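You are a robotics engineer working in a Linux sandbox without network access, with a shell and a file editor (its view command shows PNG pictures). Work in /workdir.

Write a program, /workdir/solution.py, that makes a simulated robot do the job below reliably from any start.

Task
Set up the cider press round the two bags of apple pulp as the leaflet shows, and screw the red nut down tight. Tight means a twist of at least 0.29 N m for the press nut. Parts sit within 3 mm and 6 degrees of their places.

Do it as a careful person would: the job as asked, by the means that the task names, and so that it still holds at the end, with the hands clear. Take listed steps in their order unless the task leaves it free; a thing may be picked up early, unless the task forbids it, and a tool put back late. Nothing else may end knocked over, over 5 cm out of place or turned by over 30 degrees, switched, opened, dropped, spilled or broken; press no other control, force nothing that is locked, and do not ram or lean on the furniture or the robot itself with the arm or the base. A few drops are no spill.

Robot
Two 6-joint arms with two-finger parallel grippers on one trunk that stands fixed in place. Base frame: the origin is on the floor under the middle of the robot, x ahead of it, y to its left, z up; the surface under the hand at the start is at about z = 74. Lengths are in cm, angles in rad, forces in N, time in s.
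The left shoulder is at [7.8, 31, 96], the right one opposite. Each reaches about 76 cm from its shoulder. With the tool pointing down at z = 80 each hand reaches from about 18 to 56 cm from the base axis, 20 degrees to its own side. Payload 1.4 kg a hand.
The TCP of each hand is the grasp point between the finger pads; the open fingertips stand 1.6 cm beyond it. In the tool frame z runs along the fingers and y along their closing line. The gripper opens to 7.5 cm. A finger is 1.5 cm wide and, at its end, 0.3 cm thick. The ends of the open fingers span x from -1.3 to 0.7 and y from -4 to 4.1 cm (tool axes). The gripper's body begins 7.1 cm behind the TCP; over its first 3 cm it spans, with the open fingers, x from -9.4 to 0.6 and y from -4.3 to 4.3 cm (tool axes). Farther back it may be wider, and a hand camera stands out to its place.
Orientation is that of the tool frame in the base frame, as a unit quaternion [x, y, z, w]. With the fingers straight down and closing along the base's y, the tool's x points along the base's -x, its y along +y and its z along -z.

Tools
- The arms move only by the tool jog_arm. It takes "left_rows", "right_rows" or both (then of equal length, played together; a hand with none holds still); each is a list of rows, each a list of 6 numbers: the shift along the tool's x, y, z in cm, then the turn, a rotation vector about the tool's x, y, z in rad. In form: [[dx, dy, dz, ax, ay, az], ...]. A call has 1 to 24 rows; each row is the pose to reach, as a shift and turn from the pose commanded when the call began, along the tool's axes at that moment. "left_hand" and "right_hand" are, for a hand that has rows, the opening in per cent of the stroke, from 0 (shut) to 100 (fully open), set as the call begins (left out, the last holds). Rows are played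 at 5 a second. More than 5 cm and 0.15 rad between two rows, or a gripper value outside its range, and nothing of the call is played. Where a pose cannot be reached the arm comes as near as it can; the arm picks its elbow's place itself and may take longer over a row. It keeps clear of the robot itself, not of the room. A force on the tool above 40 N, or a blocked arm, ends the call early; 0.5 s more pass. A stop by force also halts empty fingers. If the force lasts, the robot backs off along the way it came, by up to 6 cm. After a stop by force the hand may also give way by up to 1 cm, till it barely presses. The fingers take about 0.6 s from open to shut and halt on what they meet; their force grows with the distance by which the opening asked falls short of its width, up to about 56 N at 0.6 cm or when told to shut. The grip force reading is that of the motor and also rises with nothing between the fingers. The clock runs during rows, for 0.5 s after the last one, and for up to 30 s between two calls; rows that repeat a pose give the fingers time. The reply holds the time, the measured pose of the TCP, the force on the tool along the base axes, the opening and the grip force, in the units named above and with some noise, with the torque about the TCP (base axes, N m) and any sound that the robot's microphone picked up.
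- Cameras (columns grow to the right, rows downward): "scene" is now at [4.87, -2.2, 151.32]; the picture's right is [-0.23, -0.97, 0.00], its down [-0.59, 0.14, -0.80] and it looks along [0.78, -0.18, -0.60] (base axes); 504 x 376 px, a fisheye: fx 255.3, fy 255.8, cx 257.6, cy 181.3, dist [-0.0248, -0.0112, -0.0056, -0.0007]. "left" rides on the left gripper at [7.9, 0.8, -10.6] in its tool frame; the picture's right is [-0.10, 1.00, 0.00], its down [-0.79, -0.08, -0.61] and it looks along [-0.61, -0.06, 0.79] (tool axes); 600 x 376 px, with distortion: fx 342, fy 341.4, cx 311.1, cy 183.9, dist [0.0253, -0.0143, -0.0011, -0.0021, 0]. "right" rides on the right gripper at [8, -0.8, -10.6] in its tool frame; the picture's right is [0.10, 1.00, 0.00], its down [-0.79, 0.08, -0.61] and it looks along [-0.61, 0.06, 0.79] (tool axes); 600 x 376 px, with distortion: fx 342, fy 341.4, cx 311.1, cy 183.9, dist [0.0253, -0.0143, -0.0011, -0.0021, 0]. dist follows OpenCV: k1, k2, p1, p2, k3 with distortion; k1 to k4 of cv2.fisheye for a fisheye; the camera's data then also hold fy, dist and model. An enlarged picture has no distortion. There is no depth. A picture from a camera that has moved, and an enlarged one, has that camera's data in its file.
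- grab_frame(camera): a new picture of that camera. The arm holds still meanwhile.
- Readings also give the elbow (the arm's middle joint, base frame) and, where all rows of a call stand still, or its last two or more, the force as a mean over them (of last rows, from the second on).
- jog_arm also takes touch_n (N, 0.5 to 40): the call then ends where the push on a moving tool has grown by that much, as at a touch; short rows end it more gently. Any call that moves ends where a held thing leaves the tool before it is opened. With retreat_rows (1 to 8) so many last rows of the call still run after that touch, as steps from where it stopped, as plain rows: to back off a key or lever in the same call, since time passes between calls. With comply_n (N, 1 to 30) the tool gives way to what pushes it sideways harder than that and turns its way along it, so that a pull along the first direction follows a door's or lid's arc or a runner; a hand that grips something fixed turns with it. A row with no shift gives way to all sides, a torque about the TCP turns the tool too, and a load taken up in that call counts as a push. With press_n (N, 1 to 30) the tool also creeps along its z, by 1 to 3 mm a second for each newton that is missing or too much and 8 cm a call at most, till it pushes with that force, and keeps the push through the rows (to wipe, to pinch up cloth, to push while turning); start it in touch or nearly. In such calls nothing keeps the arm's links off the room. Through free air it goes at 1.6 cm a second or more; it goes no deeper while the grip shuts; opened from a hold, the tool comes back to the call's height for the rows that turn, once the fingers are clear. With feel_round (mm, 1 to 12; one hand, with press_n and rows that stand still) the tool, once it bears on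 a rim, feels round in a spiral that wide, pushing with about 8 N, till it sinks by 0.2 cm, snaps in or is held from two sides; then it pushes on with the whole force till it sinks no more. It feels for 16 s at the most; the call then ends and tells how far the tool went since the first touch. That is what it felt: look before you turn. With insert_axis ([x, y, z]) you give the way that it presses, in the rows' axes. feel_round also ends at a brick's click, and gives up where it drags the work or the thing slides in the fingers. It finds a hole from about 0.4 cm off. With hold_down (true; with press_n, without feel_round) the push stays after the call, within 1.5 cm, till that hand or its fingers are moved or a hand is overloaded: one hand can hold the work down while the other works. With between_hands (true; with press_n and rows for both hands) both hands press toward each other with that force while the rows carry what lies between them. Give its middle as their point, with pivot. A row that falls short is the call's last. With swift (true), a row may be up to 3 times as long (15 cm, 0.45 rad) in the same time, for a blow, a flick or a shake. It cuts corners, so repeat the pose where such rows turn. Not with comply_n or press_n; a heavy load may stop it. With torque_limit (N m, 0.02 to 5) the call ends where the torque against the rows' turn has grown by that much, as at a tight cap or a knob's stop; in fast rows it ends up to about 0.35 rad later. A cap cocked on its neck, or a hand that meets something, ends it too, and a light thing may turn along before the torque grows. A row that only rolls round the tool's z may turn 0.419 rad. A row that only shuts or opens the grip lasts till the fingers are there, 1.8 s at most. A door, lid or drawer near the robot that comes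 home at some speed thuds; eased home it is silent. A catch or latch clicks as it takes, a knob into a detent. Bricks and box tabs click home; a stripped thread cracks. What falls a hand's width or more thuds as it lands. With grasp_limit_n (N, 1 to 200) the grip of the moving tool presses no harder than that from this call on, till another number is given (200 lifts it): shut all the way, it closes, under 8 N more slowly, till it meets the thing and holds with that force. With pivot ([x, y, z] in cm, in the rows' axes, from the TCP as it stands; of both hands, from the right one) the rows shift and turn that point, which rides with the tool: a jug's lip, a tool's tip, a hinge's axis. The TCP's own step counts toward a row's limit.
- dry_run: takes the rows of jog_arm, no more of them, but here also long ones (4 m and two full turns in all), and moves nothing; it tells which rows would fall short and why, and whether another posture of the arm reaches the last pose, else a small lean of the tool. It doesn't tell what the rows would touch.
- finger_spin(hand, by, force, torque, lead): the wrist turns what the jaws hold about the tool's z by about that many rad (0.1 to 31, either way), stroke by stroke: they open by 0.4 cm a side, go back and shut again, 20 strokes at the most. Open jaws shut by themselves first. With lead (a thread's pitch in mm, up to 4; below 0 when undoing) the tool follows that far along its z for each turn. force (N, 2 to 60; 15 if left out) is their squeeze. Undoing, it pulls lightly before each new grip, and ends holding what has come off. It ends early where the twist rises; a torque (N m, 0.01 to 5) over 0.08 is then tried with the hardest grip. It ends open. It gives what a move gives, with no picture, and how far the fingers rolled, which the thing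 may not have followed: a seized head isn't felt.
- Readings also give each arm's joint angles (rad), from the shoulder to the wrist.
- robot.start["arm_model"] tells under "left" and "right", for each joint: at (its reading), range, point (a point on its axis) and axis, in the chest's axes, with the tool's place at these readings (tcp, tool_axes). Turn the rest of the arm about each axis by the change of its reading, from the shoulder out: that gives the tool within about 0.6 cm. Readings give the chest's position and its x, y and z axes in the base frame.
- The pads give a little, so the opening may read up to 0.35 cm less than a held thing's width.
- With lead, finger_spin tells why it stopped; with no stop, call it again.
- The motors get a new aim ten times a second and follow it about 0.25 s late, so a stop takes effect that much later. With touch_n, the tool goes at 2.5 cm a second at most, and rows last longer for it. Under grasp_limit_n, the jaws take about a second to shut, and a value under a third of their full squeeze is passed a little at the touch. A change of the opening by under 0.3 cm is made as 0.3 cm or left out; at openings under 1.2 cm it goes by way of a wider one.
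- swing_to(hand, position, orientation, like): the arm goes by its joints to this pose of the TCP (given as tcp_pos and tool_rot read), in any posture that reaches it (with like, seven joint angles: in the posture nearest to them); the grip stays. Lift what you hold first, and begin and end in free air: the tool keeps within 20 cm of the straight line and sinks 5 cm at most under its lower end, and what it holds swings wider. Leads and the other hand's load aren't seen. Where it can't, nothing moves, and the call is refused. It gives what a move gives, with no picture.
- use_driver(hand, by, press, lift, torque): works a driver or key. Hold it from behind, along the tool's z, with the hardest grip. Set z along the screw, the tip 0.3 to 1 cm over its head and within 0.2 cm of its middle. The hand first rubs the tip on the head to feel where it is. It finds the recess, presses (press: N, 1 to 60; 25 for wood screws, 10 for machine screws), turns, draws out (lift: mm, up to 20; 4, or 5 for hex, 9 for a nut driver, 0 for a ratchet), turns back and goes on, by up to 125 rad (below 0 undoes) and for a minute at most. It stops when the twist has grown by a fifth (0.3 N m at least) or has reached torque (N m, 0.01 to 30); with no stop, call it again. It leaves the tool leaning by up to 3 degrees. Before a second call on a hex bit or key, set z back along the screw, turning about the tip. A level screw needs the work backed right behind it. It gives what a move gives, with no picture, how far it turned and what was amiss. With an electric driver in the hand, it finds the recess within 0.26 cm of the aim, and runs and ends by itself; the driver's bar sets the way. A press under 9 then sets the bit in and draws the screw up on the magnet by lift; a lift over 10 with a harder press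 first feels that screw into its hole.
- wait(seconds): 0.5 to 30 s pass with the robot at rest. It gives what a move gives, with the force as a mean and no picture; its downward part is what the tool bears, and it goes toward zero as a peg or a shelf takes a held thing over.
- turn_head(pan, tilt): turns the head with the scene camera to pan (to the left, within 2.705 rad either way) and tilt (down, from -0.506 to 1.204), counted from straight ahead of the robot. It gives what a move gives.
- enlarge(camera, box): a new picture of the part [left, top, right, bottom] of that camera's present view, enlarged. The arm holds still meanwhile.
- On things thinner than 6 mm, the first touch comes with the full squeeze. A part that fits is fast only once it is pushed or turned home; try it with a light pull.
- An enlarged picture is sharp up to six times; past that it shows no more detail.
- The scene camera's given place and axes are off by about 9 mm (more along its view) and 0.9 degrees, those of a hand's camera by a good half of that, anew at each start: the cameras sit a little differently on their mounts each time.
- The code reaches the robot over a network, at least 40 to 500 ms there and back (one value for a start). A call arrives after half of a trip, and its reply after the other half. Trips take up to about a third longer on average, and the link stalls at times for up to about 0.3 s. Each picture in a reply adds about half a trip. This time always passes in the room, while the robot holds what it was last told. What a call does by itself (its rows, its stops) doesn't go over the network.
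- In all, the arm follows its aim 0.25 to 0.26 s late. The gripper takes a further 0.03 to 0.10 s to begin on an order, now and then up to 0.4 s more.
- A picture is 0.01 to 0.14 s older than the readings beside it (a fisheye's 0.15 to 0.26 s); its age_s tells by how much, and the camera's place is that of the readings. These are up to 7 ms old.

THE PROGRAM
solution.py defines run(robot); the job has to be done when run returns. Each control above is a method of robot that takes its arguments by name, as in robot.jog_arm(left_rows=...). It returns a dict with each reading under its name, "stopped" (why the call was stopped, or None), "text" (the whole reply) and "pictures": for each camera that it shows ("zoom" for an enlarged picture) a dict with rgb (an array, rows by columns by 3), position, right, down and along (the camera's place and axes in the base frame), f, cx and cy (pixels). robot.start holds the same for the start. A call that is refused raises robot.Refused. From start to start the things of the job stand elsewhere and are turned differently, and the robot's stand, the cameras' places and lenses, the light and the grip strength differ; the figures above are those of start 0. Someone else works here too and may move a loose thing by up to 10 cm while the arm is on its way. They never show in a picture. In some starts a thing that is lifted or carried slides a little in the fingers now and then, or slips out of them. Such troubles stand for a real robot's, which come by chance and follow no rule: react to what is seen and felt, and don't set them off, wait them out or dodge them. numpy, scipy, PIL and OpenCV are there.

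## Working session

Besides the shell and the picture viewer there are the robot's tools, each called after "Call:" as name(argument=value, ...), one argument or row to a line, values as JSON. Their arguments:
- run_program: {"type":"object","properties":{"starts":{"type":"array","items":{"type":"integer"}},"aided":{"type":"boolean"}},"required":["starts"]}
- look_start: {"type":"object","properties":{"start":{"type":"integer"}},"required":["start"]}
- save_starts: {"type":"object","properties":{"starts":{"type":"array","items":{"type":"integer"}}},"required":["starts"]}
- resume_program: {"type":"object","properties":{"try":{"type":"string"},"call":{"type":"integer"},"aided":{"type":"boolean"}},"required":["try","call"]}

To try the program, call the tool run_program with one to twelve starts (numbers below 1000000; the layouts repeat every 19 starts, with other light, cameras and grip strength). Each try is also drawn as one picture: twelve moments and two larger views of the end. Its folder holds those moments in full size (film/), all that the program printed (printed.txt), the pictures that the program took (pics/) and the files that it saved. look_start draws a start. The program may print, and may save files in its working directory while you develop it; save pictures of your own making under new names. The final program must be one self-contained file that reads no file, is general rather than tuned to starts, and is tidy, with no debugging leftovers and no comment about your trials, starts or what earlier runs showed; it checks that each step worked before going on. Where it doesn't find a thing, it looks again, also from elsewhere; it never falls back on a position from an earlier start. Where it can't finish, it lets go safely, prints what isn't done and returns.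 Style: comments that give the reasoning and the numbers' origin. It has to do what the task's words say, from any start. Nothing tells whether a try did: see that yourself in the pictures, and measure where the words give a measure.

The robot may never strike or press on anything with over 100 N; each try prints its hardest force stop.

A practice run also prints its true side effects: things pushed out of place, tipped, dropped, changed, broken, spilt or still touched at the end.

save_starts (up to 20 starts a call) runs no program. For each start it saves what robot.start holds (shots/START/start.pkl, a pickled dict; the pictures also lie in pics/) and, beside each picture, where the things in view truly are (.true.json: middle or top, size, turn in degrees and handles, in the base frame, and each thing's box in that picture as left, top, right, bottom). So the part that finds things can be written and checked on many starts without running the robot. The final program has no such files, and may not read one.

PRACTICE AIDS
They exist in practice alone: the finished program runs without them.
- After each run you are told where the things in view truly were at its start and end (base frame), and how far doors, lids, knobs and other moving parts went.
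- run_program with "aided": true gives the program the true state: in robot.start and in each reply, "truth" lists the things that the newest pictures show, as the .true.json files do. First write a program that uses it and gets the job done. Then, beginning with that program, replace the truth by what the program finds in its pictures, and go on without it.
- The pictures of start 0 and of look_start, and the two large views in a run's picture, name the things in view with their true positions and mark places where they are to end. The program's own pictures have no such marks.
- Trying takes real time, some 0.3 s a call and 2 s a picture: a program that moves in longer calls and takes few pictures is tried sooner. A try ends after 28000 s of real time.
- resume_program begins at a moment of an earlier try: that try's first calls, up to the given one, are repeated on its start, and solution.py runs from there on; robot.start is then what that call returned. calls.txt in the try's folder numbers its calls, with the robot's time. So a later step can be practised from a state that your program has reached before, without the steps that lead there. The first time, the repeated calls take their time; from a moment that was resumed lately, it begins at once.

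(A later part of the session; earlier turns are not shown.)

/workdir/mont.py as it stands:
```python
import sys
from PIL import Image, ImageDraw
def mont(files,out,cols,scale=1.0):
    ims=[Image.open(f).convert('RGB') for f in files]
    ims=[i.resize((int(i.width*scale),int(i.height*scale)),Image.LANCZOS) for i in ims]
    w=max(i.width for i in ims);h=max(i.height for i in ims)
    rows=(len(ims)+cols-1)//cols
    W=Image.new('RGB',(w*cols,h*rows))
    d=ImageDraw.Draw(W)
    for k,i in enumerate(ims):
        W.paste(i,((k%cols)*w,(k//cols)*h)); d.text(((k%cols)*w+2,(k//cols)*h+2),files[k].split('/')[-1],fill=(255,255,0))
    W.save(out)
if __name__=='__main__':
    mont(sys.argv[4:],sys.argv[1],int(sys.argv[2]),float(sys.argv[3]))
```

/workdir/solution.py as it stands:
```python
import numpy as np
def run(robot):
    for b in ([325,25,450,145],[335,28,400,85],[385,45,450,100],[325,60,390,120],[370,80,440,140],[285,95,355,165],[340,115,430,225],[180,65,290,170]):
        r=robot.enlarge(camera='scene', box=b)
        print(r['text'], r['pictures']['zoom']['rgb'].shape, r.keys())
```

View /workdir/pics/m.png

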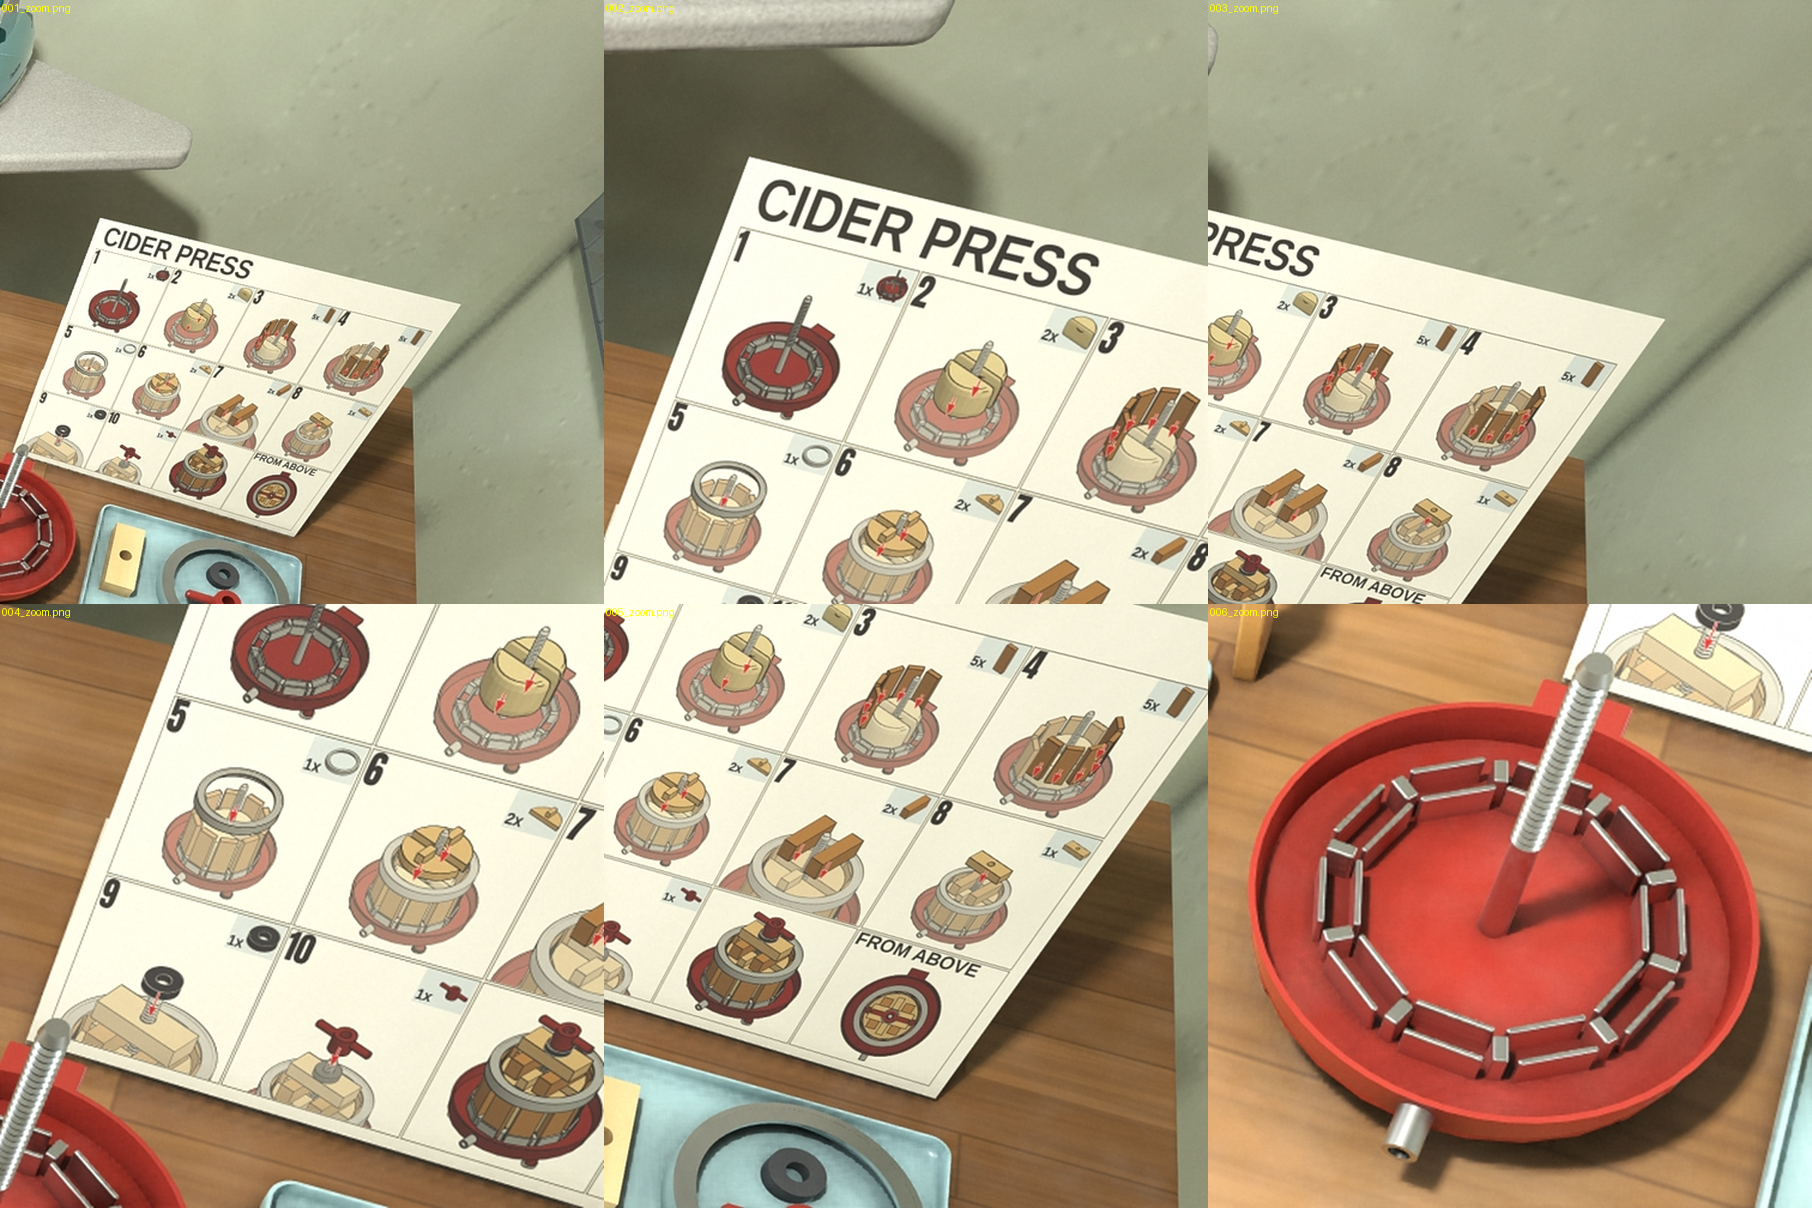

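```bash
cd /workdir; python3 mont.py pics/m.png 2 1.7 runs/003_start3/pics/007_zoom.png runs/003_start3/pics/008_zoom.png; python3 -c "
from PIL import Image
print(Image.open('runs/003_start3/film.png').size, Image.open('runs/003_start3/film/00_0s.png').size)"
```

```text
(1280, 1000) (640, 400)
```

View /workdir/pics/m.png

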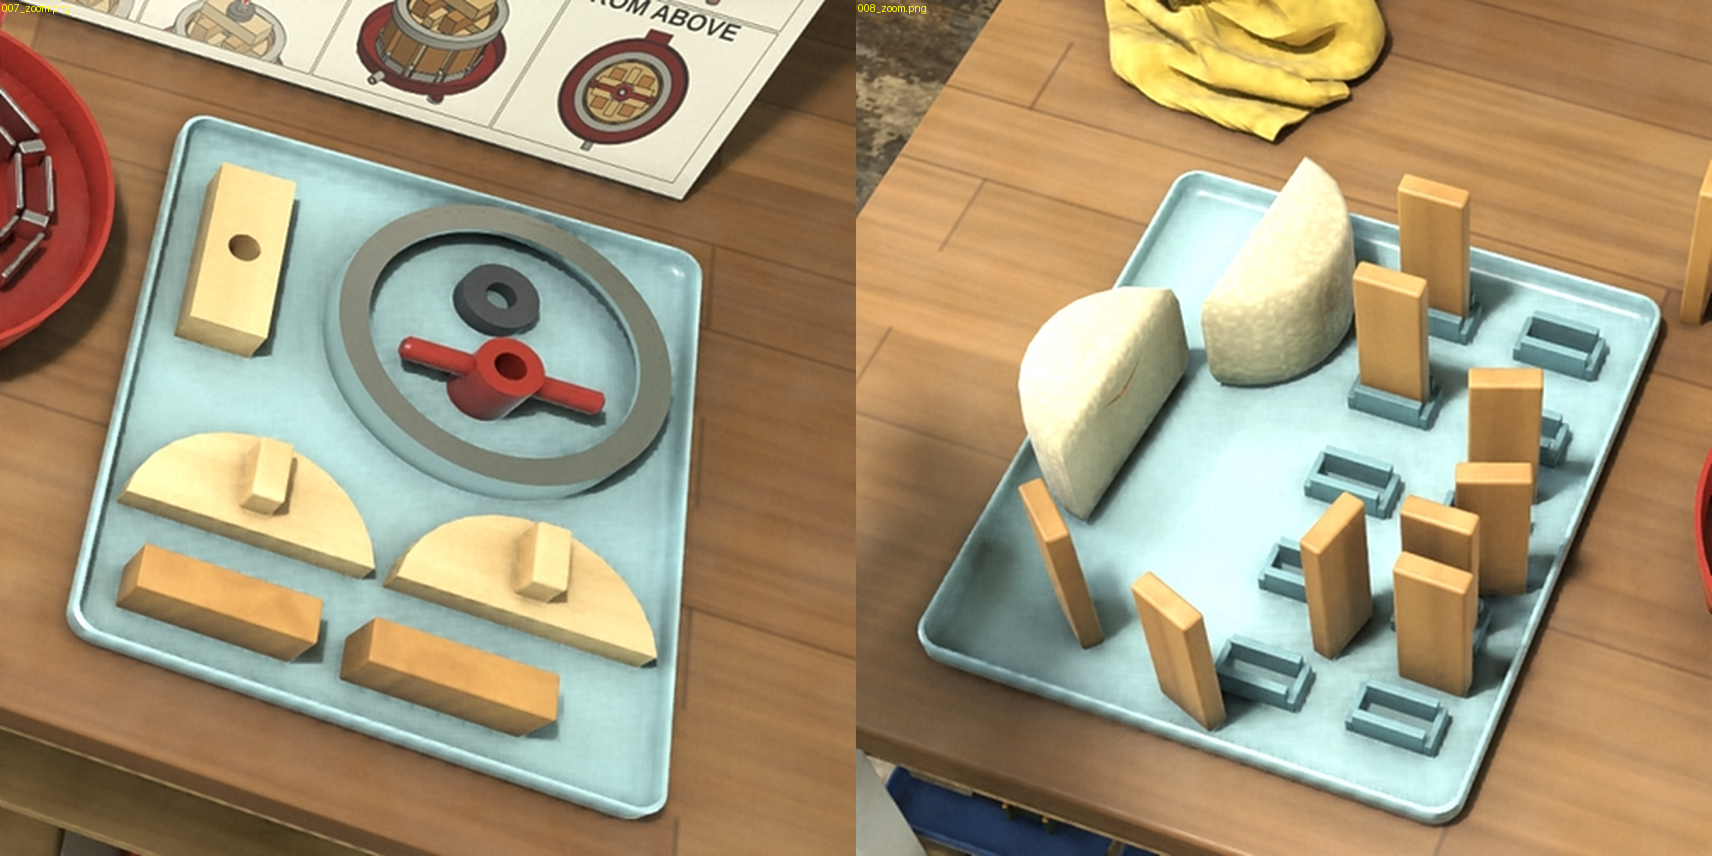

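View /workdir/runs/003_start3/film.png

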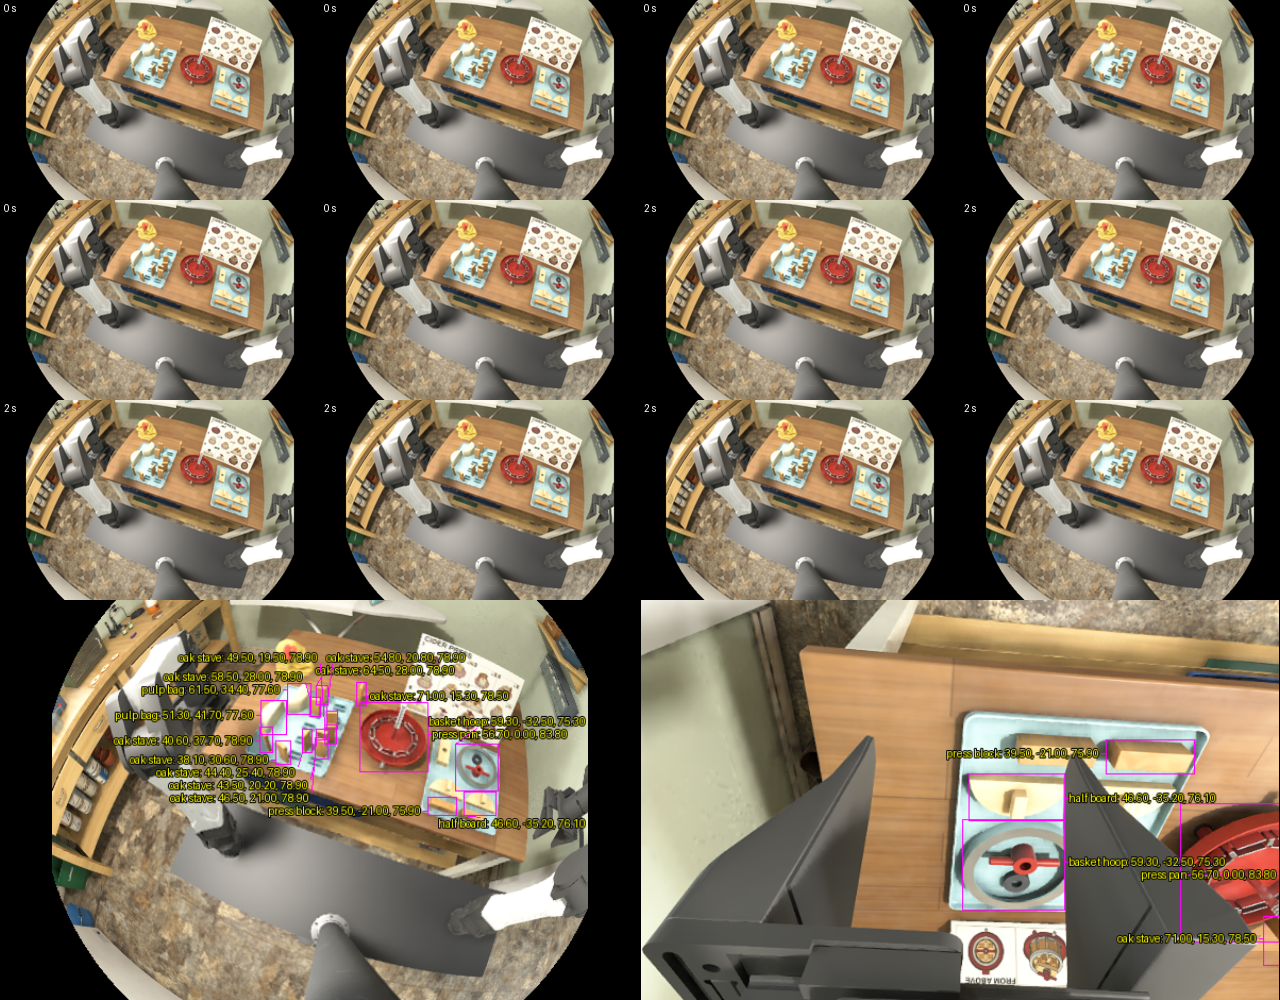

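```bash
cd /workdir; mkdir -p src exp; cat > exp/base.py <<'E'
import time, pickle
import numpy as np
from scipy.spatial.transform import Rotation as Rot
np.set_printoptions(precision=3,suppress=True,linewidth=170)
def pose(R=np.eye(3),p=(0,0,0)):
    T=np.eye(4);T[:3,:3]=R;T[:3,3]=p;return T
def rv(v): return Rot.from_rotvec(v).as_matrix()
def logR(R): return Rot.from_matrix(R).as_rotvec()
DOWN=np.diag([-1.,1,-1])
def meas(r,h): return pose(Rot.from_quat(r[h+'_tool_rot']).as_matrix(),r[h+'_tcp_pos'])
def tool(p,yaw=0,pitch=0,roll=0):
    return pose(rv([0,0,np.radians(yaw)])@rv([0,-np.radians(pitch),0])@rv([np.radians(roll),0,0])@DOWN,p)
class B:
    def __init__(s,robot):
        s.robot=robot; s.r=robot.start; s.cmd={h:meas(robot.start,h) for h in('left','right')}; s.log=[]
    def go(s,h,T,step=3,hold=1,**kw):
        D=np.linalg.inv(s.cmd[h])@T
        v=np.r_[D[:3,3],logR(D[:3,:3])]
        n=max(1,int(np.ceil(max(np.linalg.norm(v[:3])/step,np.linalg.norm(v[3:])/0.14))))
        if n+hold>24:
            s.go(h,s.cmd[h]@pose(rv(v[3:]/2),v[:3]/2),step,0,**kw); return s.go(h,T,step,hold,**kw)
        rows=[(v*(i+1)/n).tolist() for i in range(n)]+[v.tolist()]*hold
        t=time.time()
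        s.r=s.robot.jog_arm(**{h+'_rows':rows},**kw)
        s.cmd[h]=T.copy()
        s.rep(h,time.time()-t)
        return s.r
    def rep(s,h,dt=0):
        M=meas(s.r,h);T=s.cmd[h]
        print('%s t=%.1f real %.1f cmd'%(h[0],s.r['clock'],dt),T[:3,3],'err',M[:3,3]-T[:3,3],np.degrees(logR(M[:3,:3]@T[:3,:3].T)).round(1),'F',s.r[h+'_force'],s.r[h+'_gripper_width'],s.r['stopped'],list(s.r.get('pictures',{})))
    def swing(s,h,T,**kw):
        t=time.time()
        s.r=s.robot.swing_to(hand=h,position=T[:3,3].tolist(),orientation=Rot.from_matrix(T[:3,:3]).as_quat().tolist(),**kw)
        s.cmd[h]=T.copy(); s.rep(h,time.time()-t); return s.r
    def pic(s,cam,box=None):
        t=time.time()
        r=s.robot.grab_frame(camera=cam) if box is None else s.robot.enlarge(camera=cam,box=[int(b) for b in box])
        p=list(r['pictures'].values())[0]
        s.log.append(dict(cam=cam,box=box,pic=p,read={k:v for k,v in s.r.items() if k not in('pictures','arm_model')},truth=r.get('truth'),text=r['text']))
        return p
    def save(s): pickle.dump(s.log,open('log.pkl','wb'))
E
cat > exp/e1.py <<'E'
def run(robot):
    b=B(robot)
    r=b.go('right',tool([30,-33,100],0,25))
    print(r['text'])
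    t=time.time(); b.pic('right'); print(time.time()-t, b.log[-1]['text'])
    r=b.swing('right',tool([33,-40,98],0,22)); print(r['text'])
    b.pic('right')
    t=time.time(); p=b.pic('right',[220,100,380,260]); print(time.time()-t,p['rgb'].shape,p['f'])
    r=robot.turn_head(pan=-0.5,tilt=0.8); print(r['text'],list(r['pictures']))
    r=robot.dry_run(right_rows=[[-10,0,0,0,0,0],[-40,0,0,0,0,0]]); print(r['text'])
    b.save()
E
cat exp/base.py exp/e1.py > solution.py
```

```text
(no output)
```

Call:
run_program(
  starts=[18],
  aided=true,
)

```text
start 18: the program ran to its end; ended at 5 s after 7 calls; force stops 0; side effects: none; picture: runs/004_start18/film.png
truly, at the start (base frame, cm): press pan middle [32.2, -8.6, 83.8], turned -88.0 degrees; oak stave middle [20.4, 22.3, 78.9], turned 59.0 degrees; oak stave middle [26.5, 18.0, 78.9], turned -90.0 degrees; oak stave middle [29.9, 20.0, 78.9], turned -70.0 degrees; oak stave middle [37.2, 22.7, 78.9], turned 160.0 degrees; oak stave middle [44.5, 18.0, 78.9], turned -90.0 degrees; oak stave middle [20.5, 11.0, 78.9], turned -90.0 degrees; oak stave middle [26.5, 11.0, 78.9], turned -90.0 degrees; oak stave middle [23.6, 12.2, 78.9], turned 98.0 degrees; oak stave middle [38.5, 11.0, 78.9], turned -90.0 degrees; oak stave middle [46.9, 13.3, 78.9], turned -30.0 degrees; basket hoop middle [39.3, -42.5, 75.3], turned -90.0 degrees; pulp bag middle [40.0, 28.0, 77.6], turned 0.0 degrees; half board middle [26.6, -45.2, 76.1], turned -90.0 degrees; press block middle [19.5, -31.0, 75.9], turned 0.0 degrees; pulp bag middle [25.0, 28.0, 77.6], turned 0.0 degrees
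truly, at the end (base frame, cm): press pan middle [32.2, -8.6, 83.8], turned -88.0 degrees; oak stave middle [20.4, 22.3, 78.9], turned 59.0 degrees; oak stave middle [26.5, 18.0, 78.9], turned -90.0 degrees; oak stave middle [29.9, 20.0, 78.9], turned -70.0 degrees; oak stave middle [37.2, 22.7, 78.9], turned 160.0 degrees; oak stave middle [44.5, 18.0, 78.9], turned -90.0 degrees; oak stave middle [20.5, 11.0, 78.9], turned -90.0 degrees; oak stave middle [26.5, 11.0, 78.9], turned -90.0 degrees; oak stave middle [23.6, 12.2, 78.9], turned 98.0 degrees; oak stave middle [38.5, 11.0, 78.9], turned -90.0 degrees; oak stave middle [46.9, 13.3, 78.9], turned -30.0 degrees; basket hoop middle [39.3, -42.5, 75.3], turned -90.0 degrees; pulp bag middle [40.0, 28.0, 77.6], turned 0.0 degrees; half board middle [26.6, -45.2, 76.1], turned -90.0 degrees; press block middle [19.5, -31.0, 75.9], turned 0.0 degrees; pulp bag middle [25.0, 28.0, 77.6], turned 0.0 degrees

left_moment: [0.0, 0.05, -0.01]
left_gripper_width: 7.49
left_gripper_force: 0.1
left_joint angles: [0.731, 0.22, 0.0, 1.546, 1.374, 1.564, 0.728]
left_elbow: [11.78, 24.79, 121.83]
right_tcp_pos: [30.1, -33.01, 100.13]
right_tool_rot: [0.001, 0.977, -0.002, 0.214]
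right_force: [0.6, 0.2, 0.2]
right_moment: [0.0, 0.02, 0.0]
right_gripper_width: 7.49
right_gripper_force: 0.1
right_joint angles: [-0.14, -0.339, 0.0, 2.035, 1.018, 1.517, -0.126]
right_elbow: [-0.71, -29.09, 120.92]
right joints allow a turn about the tool's z of: [2.269, -2.094]
chest position: [0.01, -0.01, 95.99]
chest axes: [[1.0, 0.0, 0.0], [0.0, 1.0, 0.0], [0.0, 0.0, 1.0]]
head pan, tilt: [-0.565, 1.002]
0.7456374168395996 taken
r t=3.2 real 1.0 cmd [ 33. -40.  98.] err [-0.31  0.11 -0.1 ] [-0.   0.3 -0.5] F [-0.9, 0.2, -0.3] 7.49 None []
clock: 3.2
left_tcp_pos: [26.09, 7.88, 98.9]
left_tool_rot: [0.002, 1.0, -0.003, -0.001]
left_force: [-1.1, -0.1, -0.3]
left_moment: [0.02, 0.02, 0.0]
left_gripper_width: 7.49
left_gripper_force: 0.1
left_joint angles: [0.731, 0.22, 0.0, 1.546, 1.374, 1.564, 0.728]
left_elbow: [11.78, 24.79, 121.83]
right_tcp_pos: [32.69, -39.89, 97.9]
right_tool_rot: [0.004, 0.982, -0.001, 0.188]
right_force: [-0.9, 0.2, -0.3]
right_moment: [0.04, 0.11, -0.08]
right_gripper_width: 7.49
right_gripper_force: 0.1
right_joint angles: [-0.38, -0.122, 0.0, 1.944, 0.965, 1.435, -0.349]
right_elbow: [4.9, -29.52, 122.2]
chest position: [0.01, -0.01, 95.99]
chest axes: [[1.0, 0.0, 0.0], [0.0, 1.0, 0.0], [0.0, 0.0, 1.0]]
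head pan, tilt: [-0.565, 1.002]
0.7237908840179443 (377, 600, 3) 804.8
clock: 5.2
left_tcp_pos: [26.09, 7.88, 98.9]
left_tool_rot: [0.002, 1.0, -0.003, -0.001]
left_force: [0.2, -0.4, 0.6]
left_moment: [0.03, 0.03, 0.0]
left_gripper_width: 7.49
left_gripper_force: 0.2
left_joint angles: [0.731, 0.22, 0.0, 1.546, 1.374, 1.564, 0.728]
left_elbow: [11.78, 24.79, 121.83]
right_tcp_pos: [32.68, -39.9, 97.91]
right_tool_rot: [0.003, 0.982, -0.001, 0.187]
right_force: [-0.7, 1.4, -0.3]
right_moment: [0.03, 0.01, -0.01]
right_gripper_width: 7.49
right_gripper_force: 0.1
right_joint angles: [-0.38, -0.122, 0.0, 1.944, 0.965, 1.436, -0.349]
right_elbow: [4.9, -29.52, 122.2]
chest position: [0.01, -0.01, 95.99]
chest axes: [[1.0, 0.0, 0.0], [0.0, 1.0, 0.0], [0.0, 0.0, 1.0]]
head pan, tilt: [-0.499, 0.798] []
right hand would fall short: row 2 (row 2: joint 4 at its end (1 is at the shoulder); short by 20.7 cm and 0.0 rad; no clear posture reaches the last pose from here)
```

```bash
cd /workdir; R=runs/004_start18; head -3 $R/printed.txt; ls $R $R/pics; python3 mont.py pics/m.png 3 1 $(ls $R/pics/*.png | grep -v 000_)
```

```text
r t=1.8 real 1.7 cmd [ 30. -33. 100.] err [ 0.1  -0.01  0.13] [-0.2  0.3 -0.2] F [0.6, 0.2, 0.2] 7.49 None []
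clock: 1.8
left_tcp_pos: [26.09, 7.88, 98.9]
runs/004_start18:
calls.txt
film
film.png
log.pkl
pics
printed.txt
solution.py

runs/004_start18/pics:
000_left.json
000_left.png
000_right.json
000_right.png
000_scene.json
000_scene.png
002_right.json
002_right.png
004_right.json
004_right.png
005_zoom.json
005_zoom.png
```

View /workdir/pics/m.png

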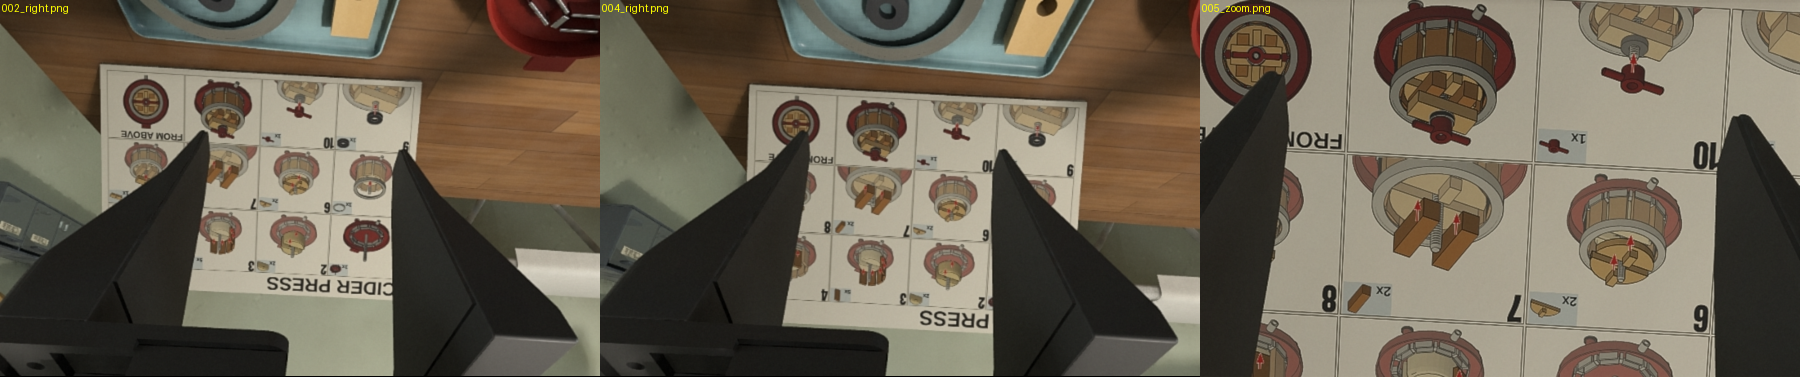

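```bash
cd /workdir; cat > exp/e2.py <<'E'
def run(robot):
    b=B(robot)
    def z(cam,u,v,h): b.pic(cam,[u-h*0.8,v-h/2,u+h*0.8,v+h/2])
    b.go('right',tool([30,-33,100],0,25))
    z('right',146,102,62); z('right',222,108,66); z('right',295,100,62); z('right',368,105,62); z('right',370,175,62)
    b.go('right',tool([33,-40,98],0,22))
    z('right',272,185,62); z('right',352,198,62); z('right',272,262,56); z('right',350,268,56)
    b.go('right',tool([33,-48,98],0,22))
    b.pic('right')
    z('right',268,185,62); z('right',268,260,62)
    b.go('left',tool([25,45,100],0,0))
    b.go('right',tool([38,-42,92],0,-20)); b.pic('right')
    b.go('right',tool([38,-42,84],0,-10)); b.pic('right')
    b.go('right',tool([28,-42,84],0,30)); b.pic('right')
    b.go('right',tool([22,-34,86],0,0)); b.pic('right')
    b.go('right',tool([38,-28,86],0,0)); b.pic('right')
    b.go('right',tool([30,-28,100],0,0))
    b.go('right',tool([30,-9,100],0,-20)); b.pic('right')
    b.go('right',tool([22,-9,98],0,0)); b.pic('right')
    b.go('right',tool([18,-9,86],0,10)); b.pic('right')
    b.go('right',tool([18,-9,100],0,0))
    b.go('right',tool([18,-55,100],-40,0))
    robot.turn_head(pan=-0.4,tilt=1.1)
    b.pic('scene')
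    b.save()
E
cat exp/base.py exp/e2.py > solution.py
```

```text
(no output)
```

Call:
run_program(
  starts=[18],
  aided=true,
)

```text
start 18: the program ran to its end; ended at 39 s after 37 calls; force stops 0; side effects: none; picture: runs/005_start18/film.png
truly, at the start (base frame, cm): press pan middle [32.2, -8.6, 83.8], turned -88.0 degrees; oak stave middle [20.4, 22.3, 78.9], turned 59.0 degrees; oak stave middle [26.5, 18.0, 78.9], turned -90.0 degrees; oak stave middle [29.9, 20.0, 78.9], turned -70.0 degrees; oak stave middle [37.2, 22.7, 78.9], turned 160.0 degrees; oak stave middle [44.5, 18.0, 78.9], turned -90.0 degrees; oak stave middle [20.5, 11.0, 78.9], turned -90.0 degrees; oak stave middle [26.5, 11.0, 78.9], turned -90.0 degrees; oak stave middle [23.6, 12.2, 78.9], turned 98.0 degrees; oak stave middle [38.5, 11.0, 78.9], turned -90.0 degrees; oak stave middle [46.9, 13.3, 78.9], turned -30.0 degrees; basket hoop middle [39.3, -42.5, 75.3], turned -90.0 degrees; pulp bag middle [40.0, 28.0, 77.6], turned 0.0 degrees; half board middle [26.6, -45.2, 76.1], turned -90.0 degrees; press block middle [19.5, -31.0, 75.9], turned 0.0 degrees; pulp bag middle [25.0, 28.0, 77.6], turned 0.0 degrees
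truly, at the end (base frame, cm): press pan middle [32.2, -8.6, 83.8], turned -88.0 degrees; oak stave middle [20.4, 22.3, 78.9], turned 59.0 degrees; oak stave middle [26.5, 18.0, 78.9], turned -90.0 degrees; oak stave middle [29.9, 20.0, 78.9], turned -70.0 degrees; oak stave middle [37.2, 22.7, 78.9], turned 160.0 degrees; oak stave middle [44.5, 18.0, 78.9], turned -90.0 degrees; oak stave middle [20.5, 11.0, 78.9], turned -90.0 degrees; oak stave middle [26.5, 11.0, 78.9], turned -90.0 degrees; oak stave middle [23.6, 12.2, 78.9], turned 98.0 degrees; oak stave middle [38.5, 11.0, 78.9], turned -90.0 degrees; oak stave middle [46.9, 13.3, 78.9], turned -30.0 degrees; basket hoop middle [39.3, -42.5, 75.3], turned -90.0 degrees; pulp bag middle [40.0, 28.0, 77.6], turned 0.0 degrees; half board middle [26.6, -45.2, 76.1], turned -90.0 degrees; press block middle [19.5, -31.0, 75.9], turned 0.0 degrees; pulp bag middle [25.0, 28.0, 77.6], turned 0.0 degrees
r t=1.8 real 1.5 cmd [ 30. -33. 100.] err [0.03 0.02 0.15] [-0.2  0.3 -0. ] F [0.8, 0.3, 0.4] 7.49 None []
r t=4.9 real 1.3 cmd [ 33. -40.  98.] err [-0.18 -0.02 -0.02] [ 0.   0.2 -0.2] F [-0.6, 0.0, -0.6] 7.49 None []
r t=7.6 real 1.1 cmd [ 33. -48.  98.] err [ 0.01 -0.21 -0.01] [-0.3 -0.1 -0.2] F [-0.8, 0.8, -0.5] 7.49 None []
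l t=12.1 real 2.8 cmd [ 25.  45. 100.] err [-0.19  0.11  0.02] [0.7 0.6 0.2] F [-1.6, -1.1, -0.8] 7.49 None []
r t=14.0 real 1.9 cmd [ 38. -42.  92.] err [-0.52 -0.37  0.47] [ 0.3 -3.7  0.2] F [-2.6, 1.0, -0.9] 7.49 None []
r t=15.9 real 1.6 cmd [ 38. -42.  84.] err [ 0.03 -0.45  0.3 ] [-0.4 -3.  -0.1] F [3.3, -0.6, 0.0] 7.49 None []
r t=18.3 real 1.7 cmd [ 28. -42.  84.] err [ 0.17 -0.69 -0.22] [-0.3 -3.5 -0.3] F [2.6, -2.2, -0.7] 7.49 None []
r t=20.4 real 1.5 cmd [ 22. -34.  86.] err [-0.1  -0.45 -0.57] [ 0.1 -3.8  0. ] F [-1.6, 0.9, -1.7] 7.49 None []
r t=22.9 real 1.8 cmd [ 38. -28.  86.] err [-0.21 -0.4   0.39] [ 0.3 -4.1  0.3] F [-0.3, 0.0, 0.4] 7.49 None []
r t=25.2 real 1.8 cmd [ 30. -28. 100.] err [-0.93 -0.4  -0.34] [ 0.3 -3.4  0.2] F [0.8, -0.9, -0.6] 7.49 None []
r t=26.9 real 1.7 cmd [ 30.  -9. 100.] err [-0.83 -7.01 -0.32] [  0.  -11.1   0. ] F [1.1, 0.3, 0.9] 7.49 None []
r t=28.7 real 1.3 cmd [22. -9. 98.] err [-0.49 -6.88 -1.74] [ 0.3 -9.8  0.2] F [0.6, -0.1, 0.9] 7.49 None []
r t=31.0 real 1.8 cmd [18. -9. 86.] err [ 1.79 -6.84 -1.99] [  0.2 -10.4   0. ] F [0.4, -0.2, 0.8] 7.49 None []
r t=33.1 real 1.8 cmd [ 18.  -9. 100.] err [-0.67 -6.83 -2.57] [ -0.1 -10.8   0.3] F [-1.2, 0.0, -0.4] 7.49 None []
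r t=37.3 real 3.2 cmd [ 18. -55. 100.] err [-0.72 -6.85 -2.32] [ -0.4 -10.6   0.4] F [-1.3, 2.4, -0.8] 7.49 None []
```

```bash
cd /workdir; R=runs/005_start18; ls $R/pics | grep png | tr '\n' ' '; python3 - <<'E'
import glob
from PIL import Image, ImageOps
fs=sorted(glob.glob('runs/005_start18/pics/*zoom.png'))
order=[8,7,10,4,6,5,9,3,2,1,0]
W=Image.new('RGB',(480*4,452*3))
for k,i in enumerate(order):
    im=Image.open(fs[i]).rotate(180).crop((100,0,500,377)).resize((480,452),Image.LANCZOS)
    W.paste(ImageOps.autocontrast(im,preserve_tone=True),((k%4)*480,(k//4)*452))
W.save('pics/m.png')
ImageOps.autocontrast(Image.open(fs[0]).rotate(180).crop((150,20,450,360)).resize((900,1020),Image.LANCZOS),preserve_tone=True).save('pics/m2.png')
E
```

```text
000_left.png 000_right.png 000_scene.png 002_zoom.png 003_zoom.png 004_zoom.png 005_zoom.png 006_zoom.png 008_zoom.png 010_zoom.png 011_zoom.png 012_zoom.png 014_right.png 015_zoom.png 016_zoom.png 020_right.png 022_right.png 025_right.png 027_right.png 029_right.png 033_right.png 035_right.png 038_right.png 043_scene.png 
```

View /workdir/pics/m.png

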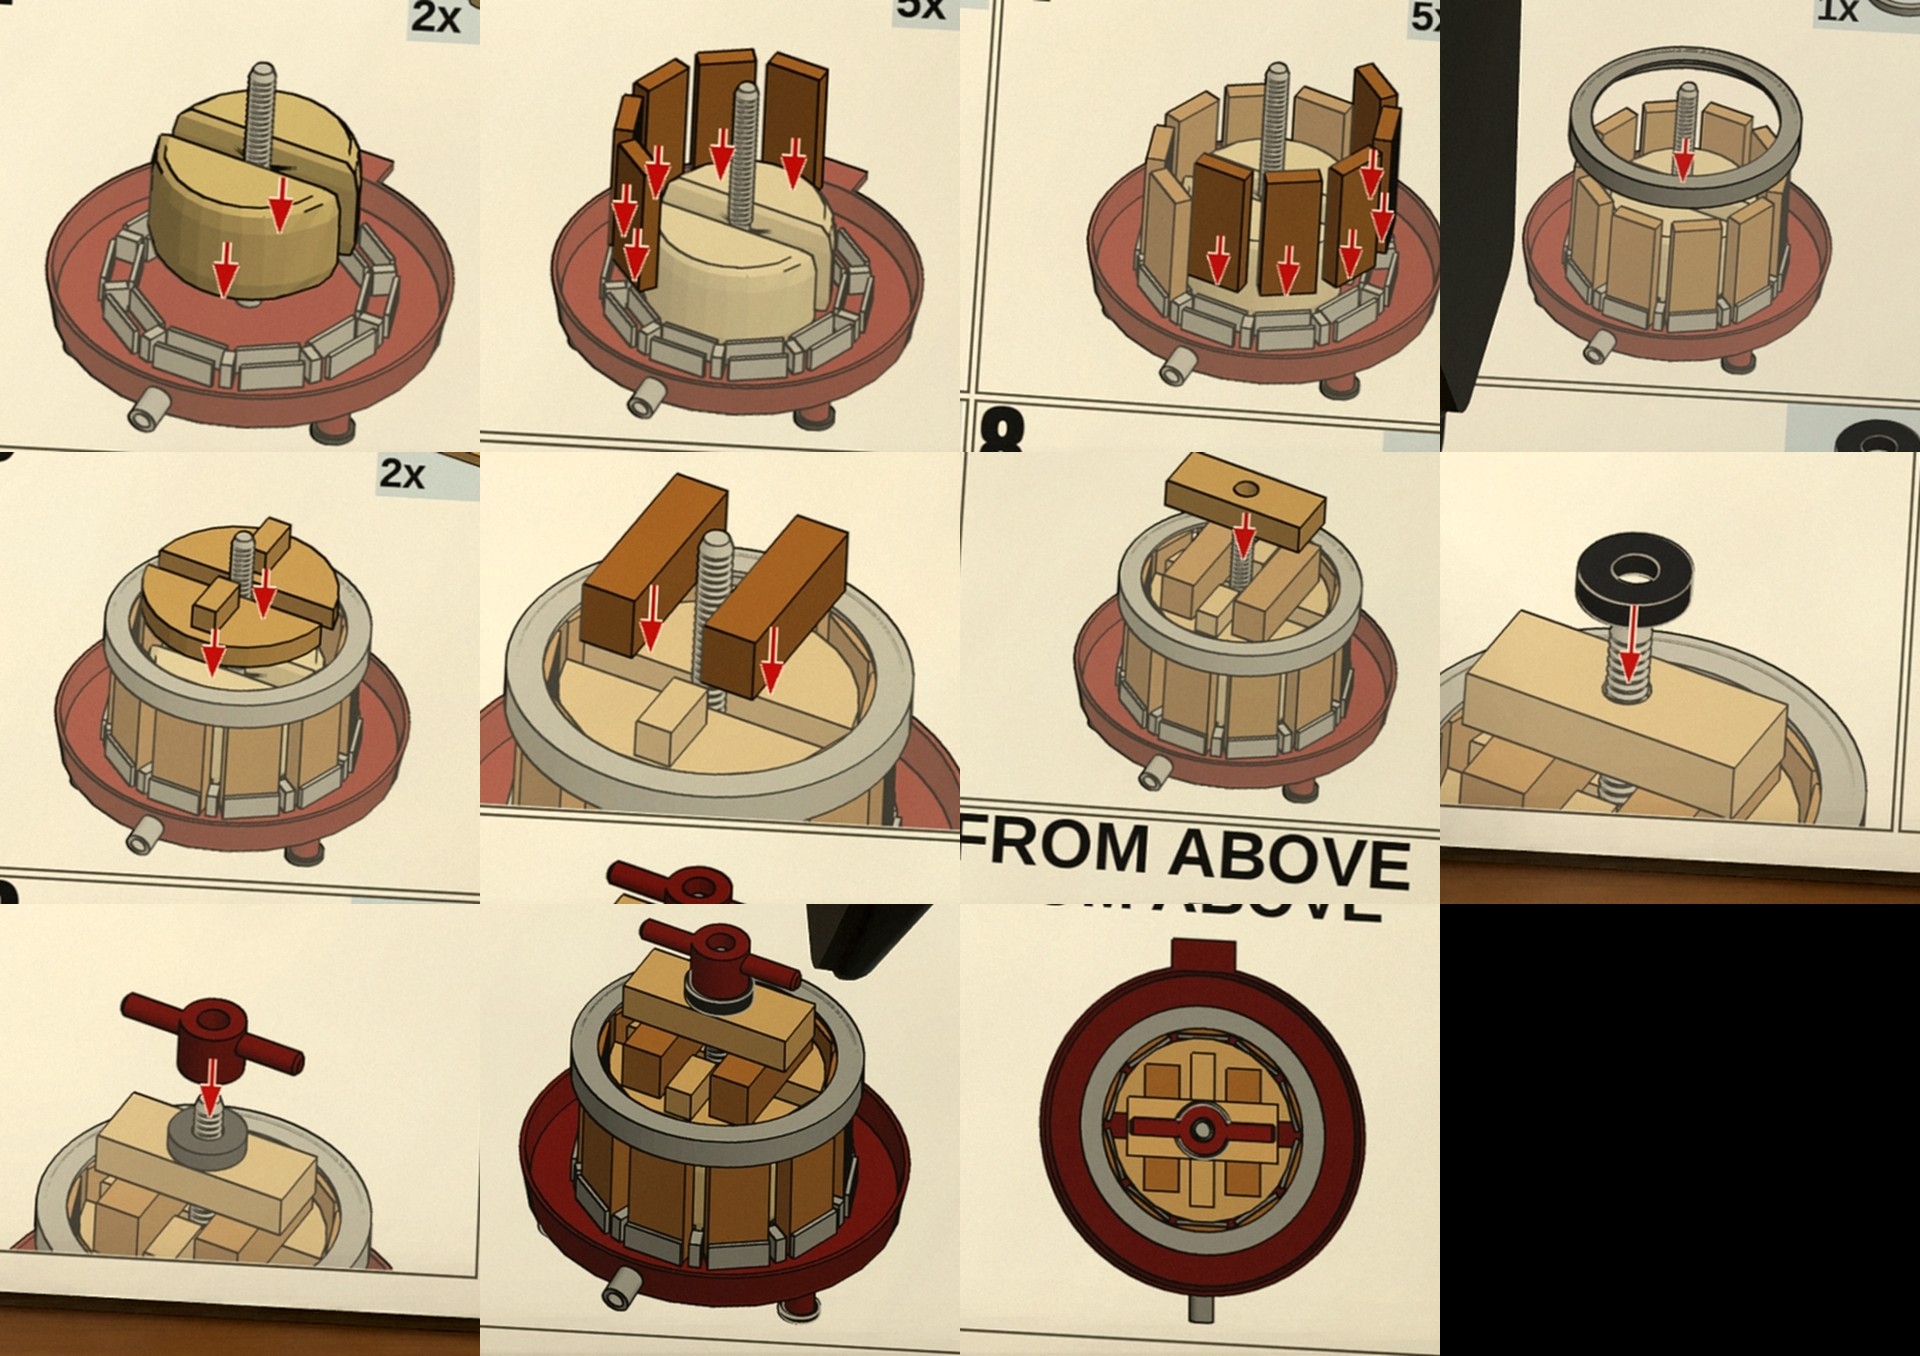

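View /workdir/pics/m2.png

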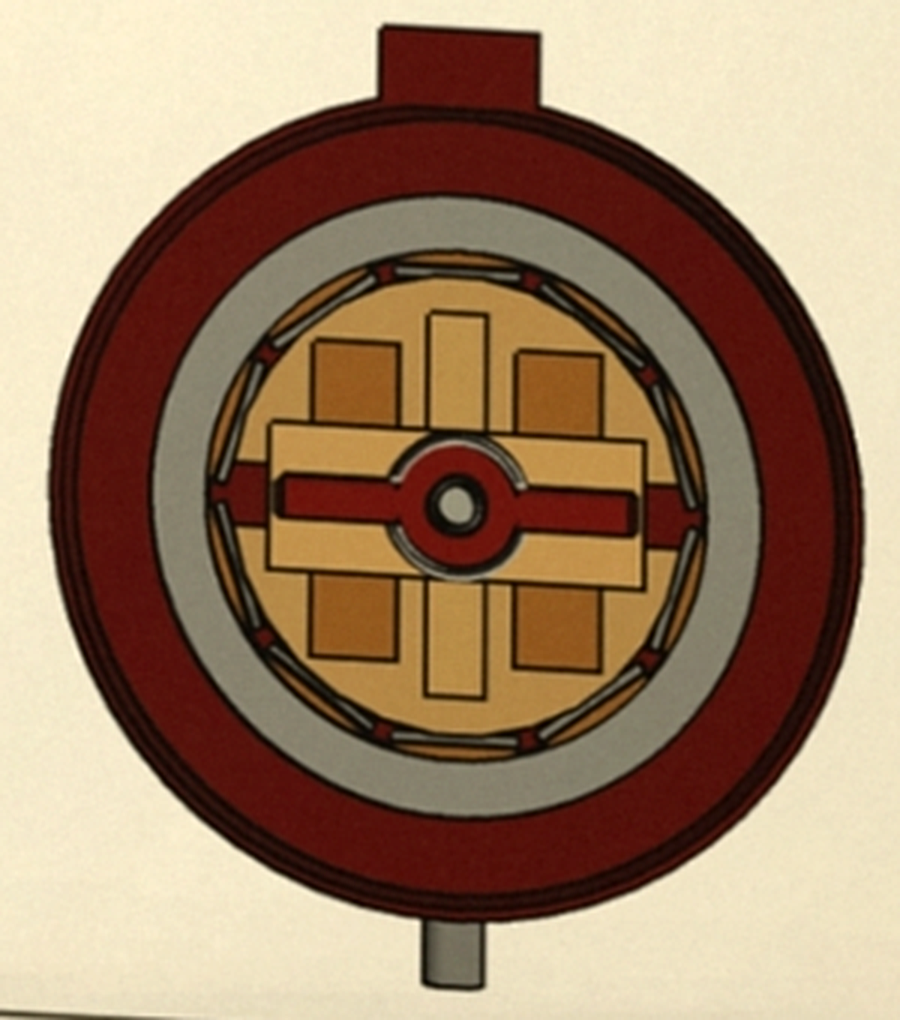

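```bash
cd /workdir
R=runs/005_start18; python3 mont.py pics/m.png 3 1.05 $(ls $R/pics/*right.png | tail -8) $R/pics/043_scene.png
```

```text
(no output)
```

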